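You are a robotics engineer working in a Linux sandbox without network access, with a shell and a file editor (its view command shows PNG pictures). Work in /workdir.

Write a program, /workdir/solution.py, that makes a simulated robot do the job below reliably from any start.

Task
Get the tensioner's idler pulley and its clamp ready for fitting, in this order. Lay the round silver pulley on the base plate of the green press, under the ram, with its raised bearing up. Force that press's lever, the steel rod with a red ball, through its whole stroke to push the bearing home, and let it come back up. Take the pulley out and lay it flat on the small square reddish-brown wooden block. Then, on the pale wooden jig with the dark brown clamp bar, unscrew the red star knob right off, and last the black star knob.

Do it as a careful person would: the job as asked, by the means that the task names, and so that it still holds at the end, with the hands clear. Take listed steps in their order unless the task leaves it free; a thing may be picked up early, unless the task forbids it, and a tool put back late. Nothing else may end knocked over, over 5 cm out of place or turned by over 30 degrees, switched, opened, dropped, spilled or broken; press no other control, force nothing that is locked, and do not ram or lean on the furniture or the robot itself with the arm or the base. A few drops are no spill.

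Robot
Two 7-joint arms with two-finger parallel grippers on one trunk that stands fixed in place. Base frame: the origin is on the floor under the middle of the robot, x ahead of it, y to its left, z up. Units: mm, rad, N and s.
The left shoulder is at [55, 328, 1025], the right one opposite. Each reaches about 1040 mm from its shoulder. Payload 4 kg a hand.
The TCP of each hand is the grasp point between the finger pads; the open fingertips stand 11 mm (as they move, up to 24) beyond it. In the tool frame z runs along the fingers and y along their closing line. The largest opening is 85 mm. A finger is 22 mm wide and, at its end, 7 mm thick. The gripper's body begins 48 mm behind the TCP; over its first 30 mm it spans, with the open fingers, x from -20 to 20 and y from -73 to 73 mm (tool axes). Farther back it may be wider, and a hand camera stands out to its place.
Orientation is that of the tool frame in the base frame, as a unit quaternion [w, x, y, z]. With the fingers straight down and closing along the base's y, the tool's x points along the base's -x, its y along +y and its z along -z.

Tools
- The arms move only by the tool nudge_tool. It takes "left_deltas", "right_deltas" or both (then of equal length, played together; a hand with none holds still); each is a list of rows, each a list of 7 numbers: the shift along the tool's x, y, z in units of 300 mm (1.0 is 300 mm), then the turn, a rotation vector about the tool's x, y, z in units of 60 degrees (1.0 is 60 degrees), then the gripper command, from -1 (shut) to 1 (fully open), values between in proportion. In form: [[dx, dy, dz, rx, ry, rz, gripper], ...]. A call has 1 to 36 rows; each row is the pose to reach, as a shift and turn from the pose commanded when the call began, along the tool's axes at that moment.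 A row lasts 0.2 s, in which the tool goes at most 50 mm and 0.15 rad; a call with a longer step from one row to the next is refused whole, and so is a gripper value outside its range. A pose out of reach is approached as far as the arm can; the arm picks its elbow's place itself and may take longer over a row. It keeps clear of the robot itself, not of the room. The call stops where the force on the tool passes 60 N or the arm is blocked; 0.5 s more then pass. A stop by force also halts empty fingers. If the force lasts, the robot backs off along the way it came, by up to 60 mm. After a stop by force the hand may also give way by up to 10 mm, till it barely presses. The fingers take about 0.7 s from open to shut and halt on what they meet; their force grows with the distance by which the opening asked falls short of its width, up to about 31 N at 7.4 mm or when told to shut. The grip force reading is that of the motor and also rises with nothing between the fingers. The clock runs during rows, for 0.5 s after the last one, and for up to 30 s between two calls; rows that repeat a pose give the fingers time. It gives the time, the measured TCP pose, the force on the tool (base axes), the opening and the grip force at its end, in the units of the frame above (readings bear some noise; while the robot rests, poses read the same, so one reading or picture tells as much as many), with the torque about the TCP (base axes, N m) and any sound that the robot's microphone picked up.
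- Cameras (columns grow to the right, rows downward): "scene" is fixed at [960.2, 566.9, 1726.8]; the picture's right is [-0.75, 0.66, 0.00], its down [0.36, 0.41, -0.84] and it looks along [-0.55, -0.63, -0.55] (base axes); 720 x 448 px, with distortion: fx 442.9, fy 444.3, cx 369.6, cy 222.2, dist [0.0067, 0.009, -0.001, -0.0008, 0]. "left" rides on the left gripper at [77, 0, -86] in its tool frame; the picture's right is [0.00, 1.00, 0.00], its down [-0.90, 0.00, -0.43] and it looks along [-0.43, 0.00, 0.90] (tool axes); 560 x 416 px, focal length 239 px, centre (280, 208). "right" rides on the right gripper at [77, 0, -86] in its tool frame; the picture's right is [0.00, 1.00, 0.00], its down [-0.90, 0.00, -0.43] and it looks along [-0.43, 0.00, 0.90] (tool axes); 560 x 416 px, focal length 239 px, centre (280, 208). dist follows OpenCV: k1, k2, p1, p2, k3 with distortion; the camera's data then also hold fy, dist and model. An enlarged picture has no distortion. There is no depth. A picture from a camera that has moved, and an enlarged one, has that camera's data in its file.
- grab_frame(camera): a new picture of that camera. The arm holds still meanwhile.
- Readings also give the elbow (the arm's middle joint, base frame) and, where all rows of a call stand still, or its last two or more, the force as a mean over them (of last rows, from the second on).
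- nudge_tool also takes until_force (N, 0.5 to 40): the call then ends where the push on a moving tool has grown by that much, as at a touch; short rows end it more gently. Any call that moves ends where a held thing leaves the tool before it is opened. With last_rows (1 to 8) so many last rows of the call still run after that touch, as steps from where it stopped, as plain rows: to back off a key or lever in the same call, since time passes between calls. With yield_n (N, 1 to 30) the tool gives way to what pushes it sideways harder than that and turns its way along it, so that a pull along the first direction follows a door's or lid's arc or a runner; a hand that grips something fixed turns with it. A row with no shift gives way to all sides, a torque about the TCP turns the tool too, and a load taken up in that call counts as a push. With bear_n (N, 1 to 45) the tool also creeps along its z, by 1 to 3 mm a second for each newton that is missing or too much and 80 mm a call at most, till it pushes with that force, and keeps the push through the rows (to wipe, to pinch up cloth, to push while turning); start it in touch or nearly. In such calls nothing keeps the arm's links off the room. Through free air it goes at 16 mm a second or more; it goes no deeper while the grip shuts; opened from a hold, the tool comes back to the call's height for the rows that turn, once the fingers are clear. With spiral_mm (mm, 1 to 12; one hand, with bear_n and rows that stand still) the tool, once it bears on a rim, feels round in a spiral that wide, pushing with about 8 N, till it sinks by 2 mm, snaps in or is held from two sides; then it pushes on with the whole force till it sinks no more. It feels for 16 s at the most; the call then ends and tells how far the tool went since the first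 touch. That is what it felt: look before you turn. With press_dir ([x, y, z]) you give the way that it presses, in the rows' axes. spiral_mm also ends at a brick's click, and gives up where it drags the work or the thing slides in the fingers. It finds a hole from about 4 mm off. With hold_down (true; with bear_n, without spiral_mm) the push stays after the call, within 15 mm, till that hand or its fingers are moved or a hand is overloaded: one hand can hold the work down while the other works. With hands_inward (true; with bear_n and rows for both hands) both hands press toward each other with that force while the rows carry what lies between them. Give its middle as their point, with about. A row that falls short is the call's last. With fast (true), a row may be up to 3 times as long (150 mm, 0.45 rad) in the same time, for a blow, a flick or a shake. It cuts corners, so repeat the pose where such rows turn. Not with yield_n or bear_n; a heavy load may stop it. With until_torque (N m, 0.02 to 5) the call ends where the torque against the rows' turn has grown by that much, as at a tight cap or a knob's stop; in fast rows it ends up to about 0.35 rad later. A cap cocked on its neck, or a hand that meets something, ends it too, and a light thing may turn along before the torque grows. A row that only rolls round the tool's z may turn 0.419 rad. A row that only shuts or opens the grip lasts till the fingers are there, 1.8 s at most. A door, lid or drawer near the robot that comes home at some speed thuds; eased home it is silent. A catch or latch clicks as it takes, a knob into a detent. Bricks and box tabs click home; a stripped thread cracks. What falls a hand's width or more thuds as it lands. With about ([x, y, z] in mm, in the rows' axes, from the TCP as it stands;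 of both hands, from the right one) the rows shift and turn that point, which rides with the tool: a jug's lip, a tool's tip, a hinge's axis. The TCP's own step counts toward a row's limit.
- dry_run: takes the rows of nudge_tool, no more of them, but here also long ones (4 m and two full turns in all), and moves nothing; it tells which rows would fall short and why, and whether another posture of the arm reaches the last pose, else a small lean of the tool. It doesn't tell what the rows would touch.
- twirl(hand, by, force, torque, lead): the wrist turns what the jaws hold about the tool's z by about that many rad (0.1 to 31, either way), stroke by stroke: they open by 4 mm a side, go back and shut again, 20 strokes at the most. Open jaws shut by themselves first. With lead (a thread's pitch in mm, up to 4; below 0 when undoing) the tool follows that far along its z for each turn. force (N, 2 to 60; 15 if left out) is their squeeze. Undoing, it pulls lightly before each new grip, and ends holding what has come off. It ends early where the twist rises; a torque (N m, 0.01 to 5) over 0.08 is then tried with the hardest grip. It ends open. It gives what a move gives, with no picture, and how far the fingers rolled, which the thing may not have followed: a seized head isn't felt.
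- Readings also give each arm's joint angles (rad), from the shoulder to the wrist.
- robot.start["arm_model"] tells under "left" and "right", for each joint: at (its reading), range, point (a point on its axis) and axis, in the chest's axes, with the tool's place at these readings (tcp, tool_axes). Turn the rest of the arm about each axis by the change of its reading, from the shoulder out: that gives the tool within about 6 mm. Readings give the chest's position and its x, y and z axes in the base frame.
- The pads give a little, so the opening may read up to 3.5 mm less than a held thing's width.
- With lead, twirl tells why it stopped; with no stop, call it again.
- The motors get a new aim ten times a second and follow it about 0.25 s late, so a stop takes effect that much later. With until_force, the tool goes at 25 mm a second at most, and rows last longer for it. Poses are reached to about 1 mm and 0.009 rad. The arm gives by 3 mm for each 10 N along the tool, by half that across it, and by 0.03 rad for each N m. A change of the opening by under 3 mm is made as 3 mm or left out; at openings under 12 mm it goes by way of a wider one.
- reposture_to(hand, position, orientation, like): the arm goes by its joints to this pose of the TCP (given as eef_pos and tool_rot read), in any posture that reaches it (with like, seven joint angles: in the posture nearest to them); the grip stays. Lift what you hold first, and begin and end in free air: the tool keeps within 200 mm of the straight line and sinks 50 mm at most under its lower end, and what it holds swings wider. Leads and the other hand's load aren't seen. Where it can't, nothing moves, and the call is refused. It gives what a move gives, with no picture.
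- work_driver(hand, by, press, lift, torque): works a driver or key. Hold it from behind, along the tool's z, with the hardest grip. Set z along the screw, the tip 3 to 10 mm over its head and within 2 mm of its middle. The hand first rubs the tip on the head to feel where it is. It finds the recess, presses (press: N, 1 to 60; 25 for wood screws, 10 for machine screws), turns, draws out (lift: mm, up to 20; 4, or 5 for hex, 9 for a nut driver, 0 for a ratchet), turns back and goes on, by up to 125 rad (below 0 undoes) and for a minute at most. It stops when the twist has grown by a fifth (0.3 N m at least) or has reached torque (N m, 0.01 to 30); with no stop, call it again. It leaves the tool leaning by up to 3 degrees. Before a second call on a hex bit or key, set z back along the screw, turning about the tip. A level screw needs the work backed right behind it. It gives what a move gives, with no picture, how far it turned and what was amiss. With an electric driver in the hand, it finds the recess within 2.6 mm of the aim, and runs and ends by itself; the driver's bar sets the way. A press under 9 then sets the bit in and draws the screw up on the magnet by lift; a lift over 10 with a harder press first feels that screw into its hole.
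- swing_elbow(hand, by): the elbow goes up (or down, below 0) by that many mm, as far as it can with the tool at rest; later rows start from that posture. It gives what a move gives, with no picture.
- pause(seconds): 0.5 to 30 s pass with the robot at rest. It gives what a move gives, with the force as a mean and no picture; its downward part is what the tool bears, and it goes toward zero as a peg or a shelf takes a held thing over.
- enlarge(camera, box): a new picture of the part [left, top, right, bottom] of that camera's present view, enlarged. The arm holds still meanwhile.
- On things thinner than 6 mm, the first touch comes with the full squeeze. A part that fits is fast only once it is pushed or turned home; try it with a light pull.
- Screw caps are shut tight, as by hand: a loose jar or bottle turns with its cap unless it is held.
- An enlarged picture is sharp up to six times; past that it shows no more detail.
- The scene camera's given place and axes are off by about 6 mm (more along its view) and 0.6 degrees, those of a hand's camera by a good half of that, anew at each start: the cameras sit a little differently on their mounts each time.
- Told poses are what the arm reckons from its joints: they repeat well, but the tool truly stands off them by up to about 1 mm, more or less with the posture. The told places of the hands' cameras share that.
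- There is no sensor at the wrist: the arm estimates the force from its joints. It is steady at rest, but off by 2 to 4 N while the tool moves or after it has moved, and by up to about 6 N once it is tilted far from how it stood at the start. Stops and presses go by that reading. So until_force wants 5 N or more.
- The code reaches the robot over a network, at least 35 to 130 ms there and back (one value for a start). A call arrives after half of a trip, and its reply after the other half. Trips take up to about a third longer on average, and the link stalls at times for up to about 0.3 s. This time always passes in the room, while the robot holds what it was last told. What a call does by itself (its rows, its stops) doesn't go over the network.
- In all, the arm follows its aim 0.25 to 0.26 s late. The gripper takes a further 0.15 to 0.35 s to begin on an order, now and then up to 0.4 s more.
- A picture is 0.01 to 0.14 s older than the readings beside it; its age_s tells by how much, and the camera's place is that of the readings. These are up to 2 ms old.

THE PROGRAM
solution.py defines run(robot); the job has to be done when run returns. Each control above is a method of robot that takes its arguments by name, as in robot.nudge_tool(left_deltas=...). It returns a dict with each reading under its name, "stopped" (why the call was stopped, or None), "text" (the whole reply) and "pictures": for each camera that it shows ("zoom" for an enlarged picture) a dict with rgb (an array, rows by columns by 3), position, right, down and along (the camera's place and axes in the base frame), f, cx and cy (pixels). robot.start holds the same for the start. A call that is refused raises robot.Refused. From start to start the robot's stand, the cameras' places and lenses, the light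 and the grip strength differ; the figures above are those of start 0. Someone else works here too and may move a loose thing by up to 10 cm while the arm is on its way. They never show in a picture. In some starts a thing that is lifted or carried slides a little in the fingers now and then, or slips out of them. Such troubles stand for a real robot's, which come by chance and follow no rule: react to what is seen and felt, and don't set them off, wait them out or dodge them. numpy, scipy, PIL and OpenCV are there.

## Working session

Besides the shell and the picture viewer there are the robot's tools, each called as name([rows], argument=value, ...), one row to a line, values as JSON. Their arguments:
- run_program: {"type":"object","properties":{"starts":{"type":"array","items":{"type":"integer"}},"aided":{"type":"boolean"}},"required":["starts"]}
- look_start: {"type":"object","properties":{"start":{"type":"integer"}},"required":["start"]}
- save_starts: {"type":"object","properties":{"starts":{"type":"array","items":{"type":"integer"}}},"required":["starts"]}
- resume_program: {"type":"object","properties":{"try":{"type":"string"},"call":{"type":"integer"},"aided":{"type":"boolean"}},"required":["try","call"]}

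Start 0 reads:
time_s: 0.0
left_eef_pos: [373.4, 335.2, 1129.4]
left_tool_rot: [0.0, 0.0, 1.0, 0.0]
left_wrist_force: [0.0, 0.0, 0.0]
left_ft_torque: [0.0, 0.0, 0.0]
left_finger_gap: 85.3
left_grip_force: 0.0
left_joint angles: [-1.861, -0.255, -1.456, 1.567, -0.255, 1.604, -2.742]
left_elbow: [82.1, 218.9, 1430.1]
right_eef_pos: [373.4, -335.3, 1128.9]
right_tool_rot: [0.0, 0.0, 1.0, -0.001]
right_wrist_force: [0.0, 0.0, 0.0]
right_ft_torque: [0.0, 0.0, 0.0]
right_finger_gap: 85.3
right_grip_force: 0.1
right_joint angles: [-1.915, -0.384, -1.333, 1.569, -0.374, 1.66, -2.576]
right_elbow: [105.9, -171.9, 1412.1]
chest position: [0.1, -0.0, 1024.8]
chest axes: [[1.0, 0.0, 0.0], [0.0, 1.0, 0.0], [0.0, 0.0, 1.0]]
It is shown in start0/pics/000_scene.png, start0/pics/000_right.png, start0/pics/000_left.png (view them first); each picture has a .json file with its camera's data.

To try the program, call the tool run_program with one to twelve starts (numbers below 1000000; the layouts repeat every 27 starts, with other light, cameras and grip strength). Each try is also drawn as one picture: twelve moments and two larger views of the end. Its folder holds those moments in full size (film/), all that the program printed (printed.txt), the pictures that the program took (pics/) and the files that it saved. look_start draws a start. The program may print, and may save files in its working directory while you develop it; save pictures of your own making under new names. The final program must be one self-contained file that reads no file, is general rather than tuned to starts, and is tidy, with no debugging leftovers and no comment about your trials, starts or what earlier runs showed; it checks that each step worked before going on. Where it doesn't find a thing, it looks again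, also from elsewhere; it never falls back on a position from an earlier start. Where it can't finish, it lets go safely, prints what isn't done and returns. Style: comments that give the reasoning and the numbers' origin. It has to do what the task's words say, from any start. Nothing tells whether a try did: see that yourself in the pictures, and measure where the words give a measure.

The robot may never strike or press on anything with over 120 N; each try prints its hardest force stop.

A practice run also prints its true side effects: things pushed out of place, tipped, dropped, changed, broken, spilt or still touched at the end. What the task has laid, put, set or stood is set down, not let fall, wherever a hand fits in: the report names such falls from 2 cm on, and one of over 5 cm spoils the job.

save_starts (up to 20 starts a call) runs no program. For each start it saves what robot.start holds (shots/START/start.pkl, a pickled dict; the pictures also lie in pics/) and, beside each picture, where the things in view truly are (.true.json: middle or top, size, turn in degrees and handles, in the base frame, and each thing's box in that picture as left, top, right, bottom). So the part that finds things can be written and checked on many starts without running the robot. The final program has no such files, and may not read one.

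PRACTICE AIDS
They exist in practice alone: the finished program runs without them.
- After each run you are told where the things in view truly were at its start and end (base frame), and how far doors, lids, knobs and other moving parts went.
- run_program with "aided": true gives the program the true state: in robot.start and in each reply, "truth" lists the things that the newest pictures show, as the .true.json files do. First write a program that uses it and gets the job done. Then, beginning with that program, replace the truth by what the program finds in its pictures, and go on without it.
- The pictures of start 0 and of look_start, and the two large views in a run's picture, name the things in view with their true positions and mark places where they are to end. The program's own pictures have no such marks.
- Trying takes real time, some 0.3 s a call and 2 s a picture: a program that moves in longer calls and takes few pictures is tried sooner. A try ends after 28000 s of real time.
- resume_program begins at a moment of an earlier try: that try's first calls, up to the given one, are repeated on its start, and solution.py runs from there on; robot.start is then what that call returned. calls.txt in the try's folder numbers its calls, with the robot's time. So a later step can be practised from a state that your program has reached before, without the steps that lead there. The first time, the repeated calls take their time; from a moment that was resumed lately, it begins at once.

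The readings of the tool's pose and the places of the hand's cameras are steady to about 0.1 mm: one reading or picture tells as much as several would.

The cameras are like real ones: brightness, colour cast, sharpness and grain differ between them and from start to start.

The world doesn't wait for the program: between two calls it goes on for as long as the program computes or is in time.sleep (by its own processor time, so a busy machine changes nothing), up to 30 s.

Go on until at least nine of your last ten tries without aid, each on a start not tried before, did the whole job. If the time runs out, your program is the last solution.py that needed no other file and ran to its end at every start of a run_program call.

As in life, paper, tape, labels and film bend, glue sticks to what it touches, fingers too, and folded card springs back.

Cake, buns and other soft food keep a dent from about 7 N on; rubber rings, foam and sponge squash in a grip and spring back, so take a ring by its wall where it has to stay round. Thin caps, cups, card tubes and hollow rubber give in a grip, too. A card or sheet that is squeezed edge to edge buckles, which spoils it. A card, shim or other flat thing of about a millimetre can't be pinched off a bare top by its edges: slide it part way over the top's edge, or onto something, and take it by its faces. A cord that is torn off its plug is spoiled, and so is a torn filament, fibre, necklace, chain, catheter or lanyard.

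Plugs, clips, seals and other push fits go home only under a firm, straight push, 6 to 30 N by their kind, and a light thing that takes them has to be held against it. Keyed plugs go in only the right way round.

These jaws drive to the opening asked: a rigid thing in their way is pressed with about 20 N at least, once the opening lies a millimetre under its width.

```bash
cd /workdir; ls -laR . | head -50; for f in start0/pics/*.json; do echo $f; cat $f; echo; done; nproc; free -g; python3 -c "import numpy, scipy, cv2, PIL; print(numpy.__version__, scipy.__version__, cv2.__version__, PIL.__version__)"; python3 --version; pip list 2>/dev/null
```

```text
.:
total 16
drwxr-xr-x  4 agent agent 4096 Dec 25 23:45 .
drwxr-xr-x 22 root  root  4096 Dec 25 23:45 ..
drwxr-xr-x  2 agent agent 4096 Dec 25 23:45 pics
drwxr-xr-x  3 agent agent 4096 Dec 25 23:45 start0

./pics:
total 8
drwxr-xr-x 2 agent agent 4096 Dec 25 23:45 .
drwxr-xr-x 4 agent agent 4096 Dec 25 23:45 ..

./start0:
total 12
drwxr-xr-x 3 agent agent 4096 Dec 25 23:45 .
drwxr-xr-x 4 agent agent 4096 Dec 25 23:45 ..
drwxr-xr-x 2 agent agent 4096 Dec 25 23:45 pics

./start0/pics:
total 1036
drwxr-xr-x 2 agent agent   4096 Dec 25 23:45 .
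drwxr-xr-x 3 agent agent   4096 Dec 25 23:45 ..
-rw-r--r-- 1 agent agent    191 Jan  1  1970 000_left.json
-rw-r--r-- 1 agent agent 291551 Jan  1  1970 000_left.png
-rw-r--r-- 1 agent agent    195 Jan  1  1970 000_right.json
-rw-r--r-- 1 agent agent 282184 Jan  1  1970 000_right.png
-rw-r--r-- 1 agent agent    272 Jan  1  1970 000_scene.json
-rw-r--r-- 1 agent agent 462078 Jan  1  1970 000_scene.png
start0/pics/000_left.json
{"position": [297.0, 335.1, 1214.6], "right": [0.001, 1.0, -0.0006], "down": [0.902, -0.0007, 0.4316], "along": [0.4316, -0.001, -0.902], "f": 239.0, "cx": 280.0, "cy": 208.0, "age_s": 0.028}
start0/pics/000_right.json
{"position": [296.9, -334.5, 1215.0], "right": [0.0005, 1.0, -0.0013], "down": [0.9022, 0.0001, 0.4314], "along": [0.4314, -0.0015, -0.9022], "f": 239.0, "cx": 280.0, "cy": 208.0, "age_s": 0.036}
start0/pics/000_scene.json
{"position": [960.2, 566.9, 1726.8], "right": [-0.7513, 0.6599, 0.0], "down": [0.3597, 0.4096, -0.8383], "along": [-0.5532, -0.6299, -0.5451], "f": 442.9, "cx": 369.6, "cy": 222.2, "fy": 444.3, "dist": [0.0067, 0.009, -0.001, -0.0008, 0], "model": "radial", "age_s": 0.02}
2
               total        used        free      shared  buff/cache   available
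Mem:               3           0           3           0           0           3
Swap:              0           0           0
2.3.5 1.16.1 4.12.0 12.3.0
Python 3.13.15
```

View /workdir/start0/pics/000_scene.png

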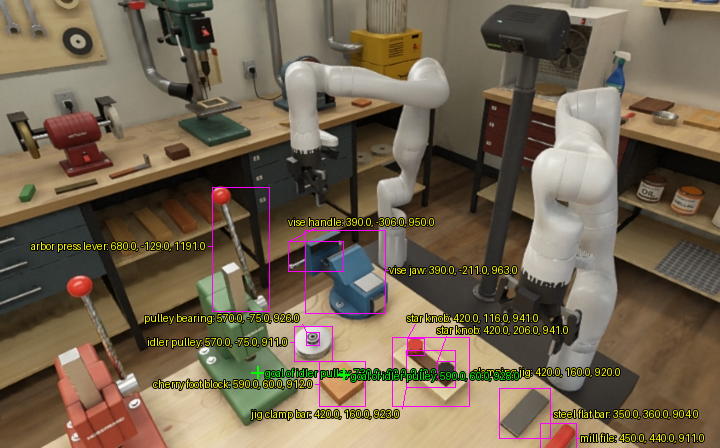

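View /workdir/start0/pics/000_right.png

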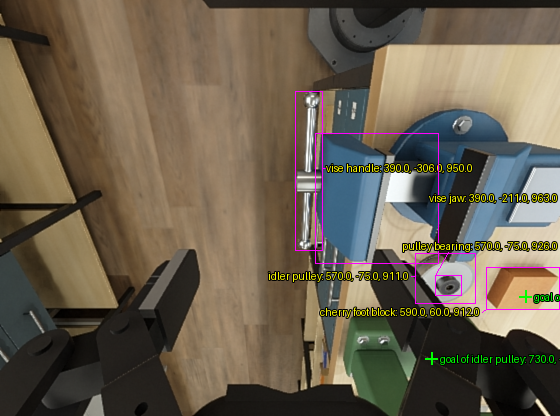

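View /workdir/start0/pics/000_left.png

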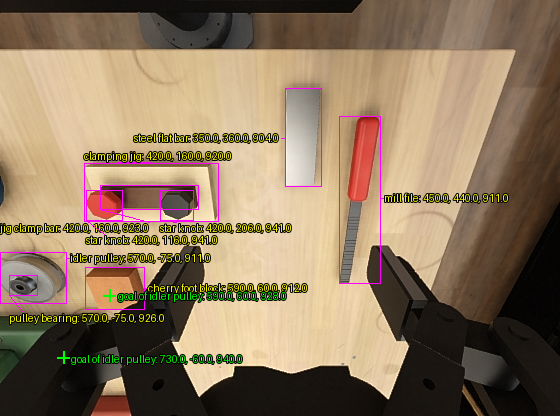

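save_starts(starts=[0,1,2,3,4,5,6,7,8,9,10,11,12,13,14,15,16,17,18,19])

```text
shots/0: start.pkl, pics/000_scene.true.json, pics/000_right.true.json, pics/000_left.true.json
shots/1: start.pkl, pics/000_scene.true.json, pics/000_right.true.json, pics/000_left.true.json
shots/2: start.pkl, pics/000_scene.true.json, pics/000_right.true.json, pics/000_left.true.json
shots/3: start.pkl, pics/000_scene.true.json, pics/000_right.true.json, pics/000_left.true.json
shots/4: start.pkl, pics/000_scene.true.json, pics/000_right.true.json, pics/000_left.true.json
shots/5: start.pkl, pics/000_scene.true.json, pics/000_right.true.json, pics/000_left.true.json
shots/6: start.pkl, pics/000_scene.true.json, pics/000_right.true.json, pics/000_left.true.json
shots/7: start.pkl, pics/000_scene.true.json, pics/000_right.true.json, pics/000_left.true.json
shots/8: start.pkl, pics/000_scene.true.json, pics/000_right.true.json, pics/000_left.true.json
shots/9: start.pkl, pics/000_scene.true.json, pics/000_right.true.json, pics/000_left.true.json
shots/10: start.pkl, pics/000_scene.true.json, pics/000_right.true.json, pics/000_left.true.json
shots/11: start.pkl, pics/000_scene.true.json, pics/000_right.true.json, pics/000_left.true.json
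shots/12: start.pkl, pics/000_scene.true.json, pics/000_right.true.json, pics/000_left.true.json
shots/13: start.pkl, pics/000_scene.true.json, pics/000_right.true.json, pics/000_left.true.json
shots/14: start.pkl, pics/000_scene.true.json, pics/000_right.true.json, pics/000_left.true.json
shots/15: start.pkl, pics/000_scene.true.json, pics/000_right.true.json, pics/000_left.true.json
shots/16: start.pkl, pics/000_scene.true.json, pics/000_right.true.json, pics/000_left.true.json
shots/17: start.pkl, pics/000_scene.true.json, pics/000_right.true.json, pics/000_left.true.json
shots/18: start.pkl, pics/000_scene.true.json, pics/000_right.true.json, pics/000_left.true.json
shots/19: start.pkl, pics/000_scene.true.json, pics/000_right.true.json, pics/000_left.true.json
```

save_starts(starts=[20,21,22,23,24,25,26,27,28,29,30,31,32,33,34,35,36,37,38,39])

```text
shots/20: start.pkl, pics/000_scene.true.json, pics/000_right.true.json, pics/000_left.true.json
shots/21: start.pkl, pics/000_scene.true.json, pics/000_right.true.json, pics/000_left.true.json
shots/22: start.pkl, pics/000_scene.true.json, pics/000_right.true.json, pics/000_left.true.json
shots/23: start.pkl, pics/000_scene.true.json, pics/000_right.true.json, pics/000_left.true.json
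shots/24: start.pkl, pics/000_scene.true.json, pics/000_right.true.json, pics/000_left.true.json
shots/25: start.pkl, pics/000_scene.true.json, pics/000_right.true.json, pics/000_left.true.json
shots/26: start.pkl, pics/000_scene.true.json, pics/000_right.true.json, pics/000_left.true.json
shots/27: start.pkl, pics/000_scene.true.json, pics/000_right.true.json, pics/000_left.true.json
shots/28: start.pkl, pics/000_scene.true.json, pics/000_right.true.json, pics/000_left.true.json
shots/29: start.pkl, pics/000_scene.true.json, pics/000_right.true.json, pics/000_left.true.json
shots/30: start.pkl, pics/000_scene.true.json, pics/000_right.true.json, pics/000_left.true.json
shots/31: start.pkl, pics/000_scene.true.json, pics/000_right.true.json, pics/000_left.true.json
shots/32: start.pkl, pics/000_scene.true.json, pics/000_right.true.json, pics/000_left.true.json
shots/33: start.pkl, pics/000_scene.true.json, pics/000_right.true.json, pics/000_left.true.json
shots/34: start.pkl, pics/000_scene.true.json, pics/000_right.true.json, pics/000_left.true.json
shots/35: start.pkl, pics/000_scene.true.json, pics/000_right.true.json, pics/000_left.true.json
shots/36: start.pkl, pics/000_scene.true.json, pics/000_right.true.json, pics/000_left.true.json
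shots/37: start.pkl, pics/000_scene.true.json, pics/000_right.true.json, pics/000_left.true.json
shots/38: start.pkl, pics/000_scene.true.json, pics/000_right.true.json, pics/000_left.true.json
shots/39: start.pkl, pics/000_scene.true.json, pics/000_right.true.json, pics/000_left.true.json
```

```bash
cd /workdir; ls -R shots/0; cat shots/0/pics/000_scene.true.json; echo; python3 -c "
import pickle, numpy as np
np.set_printoptions(precision=4, suppress=True)
s=pickle.load(open('shots/0/start.pkl','rb'))
for k,v in s.items():
    if k=='pictures':
        for c,p in v.items():
            print(c,{kk:(vv.shape if kk=='rgb' else vv) for kk,vv in p.items()})
    else: print(k,':',v)
"
```

```text
shots/0:
pics
start.pkl

shots/0/pics:
000_left.json
000_left.png
000_left.true.json
000_right.json
000_right.png
000_right.true.json
000_scene.json
000_scene.png
000_scene.true.json
{"time_s": 0.0, "things": [{"name": "idler pulley", "centre": [570.0, -75.0, 911.0], "size": [80.0, 80.0, 22.0], "yaw": 0.0, "tilt": 0, "foot_top_z": [900.0, 922.0], "box": [294, 326, 332, 361]}, {"name": "arbor press anvil", "top": [730.0, -60.0, 940.0], "size": [100.0, 100.0], "yaw": 180.0}, {"name": "arbor press lever", "centre": [680.0, -129.0, 1191.0], "handles": [[680.0, -167.0, 1313.0]], "moves": "turns", "axis": [-1.0, 0.0, 0.0], "pivot": [680.0, -95.0, 1085.0], "now": -0.0, "shut_open": [0.0, 115.0], "box": [212, 187, 269, 311]}, {"name": "cherry foot block", "centre": [590.0, 60.0, 912.0], "size": [70.0, 70.0, 25.0], "yaw": 0.0, "tilt": 0, "foot_top_z": [900.0, 925.0], "box": [319, 361, 365, 406]}, {"name": "clamping jig", "centre": [420.0, 160.0, 920.0], "size": [160.0, 80.0, 40.0], "yaw": 90.0, "tilt": 0, "foot_top_z": [900.0, 940.0], "box": [392, 337, 469, 406]}, {"name": "vise handle",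 "centre": [390.0, -306.0, 950.0], "handles": [[450.0, -306.0, 950.0]], "moves": "turns", "axis": [0.0, 1.0, 0.0], "pivot": [390.0, -306.0, 950.0], "now": 0.0, "shut_open": [0.0, 4080.0], "box": [288, 241, 343, 271]}, {"name": "vise jaw", "centre": [390.0, -211.0, 963.0], "moves": "slides", "axis": [0.0, 1.0, 0.0], "now": 0.0, "shut_open": [0.0, 68.0], "box": [305, 230, 385, 313]}, {"name": "steel flat bar", "centre": [350.0, 360.0, 904.0], "size": [120.0, 40.0, 8.0], "yaw": 0.0, "tilt": 0, "foot_top_z": [900.0, 908.0], "box": [499, 388, 550, 438]}, {"name": "star knob", "centre": [420.0, 206.0, 941.0], "size": [36.0, 37.0, 26.0], "yaw": 90.0, "tilt": 0, "foot_top_z": [928.0, 954.0], "box": [437, 361, 455, 379]}, {"name": "mill file", "centre": [450.0, 440.0, 911.0], "size": [260.0, 26.0, 22.0], "yaw": 0.0, "tilt": 0, "foot_top_z": [900.0, 922.0], "box": [540, 423, 576, 453]}, {"name": "jig clamp bar", "centre": [420.0, 160.0, 923.0], "size": [120.0, 30.0, 10.0], "yaw": 90.0, "tilt": 0, "foot_top_z": [918.0, 928.0], "box": [406, 350, 455, 387]}, {"name": "star knob", "centre": [420.0, 116.0, 941.0], "size": [36.0, 37.0, 26.0], "yaw": 90.0, "tilt": 0, "foot_top_z": [928.0, 954.0], "box": [407, 338, 424, 355]}, {"name": "pulley bearing", "centre": [570.0, -75.0, 926.0], "moves": "slides", "axis": [0.0, 0.0, -1.0], "now": 0.0, "shut_open": [0.0, 10.0], "box": [306, 332, 319, 345]}]}
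stopped : None
text : time_s: 0.0
left_eef_pos: [373.4, 335.2, 1129.4]
left_tool_rot: [0.0, 0.0, 1.0, 0.0]
left_wrist_force: [0.0, 0.0, 0.0]
left_ft_torque: [0.0, 0.0, 0.0]
left_finger_gap: 85.3
left_grip_force: 0.0
left_joint angles: [-1.861, -0.255, -1.456, 1.567, -0.255, 1.604, -2.742]
left_elbow: [82.1, 218.9, 1430.1]
right_eef_pos: [373.4, -335.3, 1128.9]
right_tool_rot: [0.0, 0.0, 1.0, -0.001]
right_wrist_force: [0.0, 0.0, 0.0]
right_ft_torque: [0.0, 0.0, 0.0]
right_finger_gap: 85.3
right_grip_force: 0.1
right_joint angles: [-1.915, -0.384, -1.333, 1.569, -0.374, 1.66, -2.576]
right_elbow: [105.9, -171.9, 1412.1]
chest position: [0.1, -0.0, 1024.8]
chest axes: [[1.0, 0.0, 0.0], [0.0, 1.0, 0.0], [0.0, 0.0, 1.0]]
time_s : 0.0
left_eef_pos : [373.4, 335.2, 1129.4]
left_tool_rot : [0.0, 0.0, 1.0, 0.0]
left_wrist_force : [0.0, 0.0, 0.0]
left_ft_torque : [0.0, 0.0, 0.0]
left_finger_gap : 85.3
left_grip_force : 0.0
left_joint angles : [-1.861, -0.255, -1.456, 1.567, -0.255, 1.604, -2.742]
left_elbow : [82.1, 218.9, 1430.1]
right_eef_pos : [373.4, -335.3, 1128.9]
right_tool_rot : [0.0, 0.0, 1.0, -0.001]
right_wrist_force : [0.0, 0.0, 0.0]
right_ft_torque : [0.0, 0.0, 0.0]
right_finger_gap : 85.3
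right_grip_force : 0.1
right_joint angles : [-1.915, -0.384, -1.333, 1.569, -0.374, 1.66, -2.576]
right_elbow : [105.9, -171.9, 1412.1]
chest position : [0.1, -0.0, 1024.8]
chest axes : [[1.0, 0.0, 0.0], [0.0, 1.0, 0.0], [0.0, 0.0, 1.0]]
scene {'position': array([ 960.2,  566.9, 1726.8]), 'right': array([-0.7513,  0.6599,  0.    ]), 'down': array([ 0.3597,  0.4096, -0.8383]), 'along': array([-0.5532, -0.6299, -0.5451]), 'f': 442.9, 'cx': 369.6, 'cy': 222.2, 'fy': 444.3, 'dist': array([ 0.0067,  0.009 , -0.001 , -0.0008,  0.    ]), 'model': 'radial', 'age_s': 0.02, 'rgb': (448, 720, 3)}
right {'position': array([ 296.9, -334.5, 1215. ]), 'right': array([ 0.0005,  1.    , -0.0013]), 'down': array([0.9022, 0.0001, 0.4314]), 'along': array([ 0.4314, -0.0015, -0.9022]), 'f': 239.0, 'cx': 280.0, 'cy': 208.0, 'age_s': 0.036, 'rgb': (416, 560, 3)}
left {'position': array([ 297. ,  335.1, 1214.6]), 'right': array([ 0.001 ,  1.    , -0.0006]), 'down': array([ 0.902 , -0.0007,  0.4316]), 'along': array([ 0.4316, -0.001 , -0.902 ]), 'f': 239.0, 'cx': 280.0, 'cy': 208.0, 'age_s': 0.028, 'rgb': (416, 560, 3)}
arm_model : {'left': {'at': [-1.86, -0.25569, -1.4556, 1.56731, -0.25447, 1.60361, -2.74156], 'range': [[-3.05433, 3.05433], [-2.19911, 2.19911], [-3.05433, 3.05433], [0.03491, 2.53073], [-3.05433, 3.05433], [-2.04204, 2.04204], [-3.05433, 3.05433]], 'point': [[60.0, 330.0, -128.4], [54.8, 328.5, 0.0], [63.9, 275.7, 203.5], [81.5, 219.0, 405.5], [275.9, 294.4, 410.7], [373.5, 335.5, 414.1], [373.5, 335.2, 246.6]], 'axis': [[0.0, 0.0, -1.0], [-0.9585, -0.2851, 0.0], [0.0721, -0.2423, 0.9675], [-0.3841, 0.8885, 0.2512], [0.9207, 0.3889, 0.0325], [-0.3891, 0.9212, -0.0005], [-0.0001, -0.0006, -1.0]], 'slides': [False, False, False, False, False, False, False], 'tcp': [373.5, 335.1,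 104.6], 'tool_axes': [[-1.0, 0.0004, 0.0001], [0.0004, 1.0, -0.0006], [-0.0001, -0.0006, -1.0]]}, 'right': {'at': [-1.91515, -0.38485, -1.33273, 1.56923, -0.3735, 1.66051, -2.57628], 'range': [[-3.05433, 3.05433], [-2.19911, 2.19911], [-3.05433, 3.05433], [0.03491, 2.53073], [-3.05433, 3.05433], [-2.04204, 2.04204], [-3.05433, 3.05433]], 'point': [[60.0, -330.0, -128.4], [54.9, -328.2, 0.0], [75.6, -251.7, 195.0], [105.6, -172.5, 387.7], [284.3, -278.7, 404.1], [373.5, -335.0, 413.6], [373.5, -335.1, 246.2]], 'axis': [[0.0, 0.0, 1.0], [0.9413, -0.3376, 0.0], [-0.1267, -0.3533, -0.9269], [0.526, 0.7683, -0.3648], [-0.8412, 0.5332, -0.09], [0.5355, 0.8446, -0.0014], [0.0005, 0.0014, 1.0]], 'slides': [False, False, False, False, False, False, False], 'tcp': [373.4, -335.3, 104.1], 'tool_axes': [[-1.0, -0.0003, 0.0005], [-0.0003, 1.0, -0.0014], [-0.0005, -0.0014, -1.0]]}}
```

```bash
cd /workdir; cat > tab.py <<'E'
import json,pickle,numpy as np
for s in range(40):
    th={}
    for c in ['scene','left','right']:
        for t in json.load(open(f'shots/{s}/pics/000_{c}.true.json'))['things']:
            k=t['name']
            if k=='star knob': k+=str(t['centre'])
            th[k]=t
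    st=pickle.load(open(f'shots/{s}/start.pkl','rb'))
    print('==',s,'scene',st['scene']['position'],st['scene']['f'], st['left_eef_pos'], st['right_eef_pos'], st['chest position'], st['left']['f'],st['right']['f'])
    for k in sorted(th):
        t=th[k]
        print('   ',k,{a:b for a,b in t.items() if a not in('name','box','tilt','moves','now')})
E
python3 tab.py > tab.txt; head -120 tab.txt | cut -c1-230
```

```text
Traceback (most recent call last):
  File "/workdir/tab.py", line 10, in <module>
    print('==',s,'scene',st['scene']['position'],st['scene']['f'], st['left_eef_pos'], st['right_eef_pos'], st['chest position'], st['left']['f'],st['right']['f'])
                         ~~^^^^^^^^^
KeyError: 'scene'
```

```bash
cd /workdir; python3 -c "
from PIL import Image
for k in range(3):
    im=Image.new('RGB',(720*3,448*3))
    for i in range(9):
        a=Image.open(f'shots/{k*9+i}/pics/000_scene.png'); im.paste(a,((i%3)*720,(i//3)*448))
    im.save(f'pics/m{k}.png')
"
```

```text
(no output)
```

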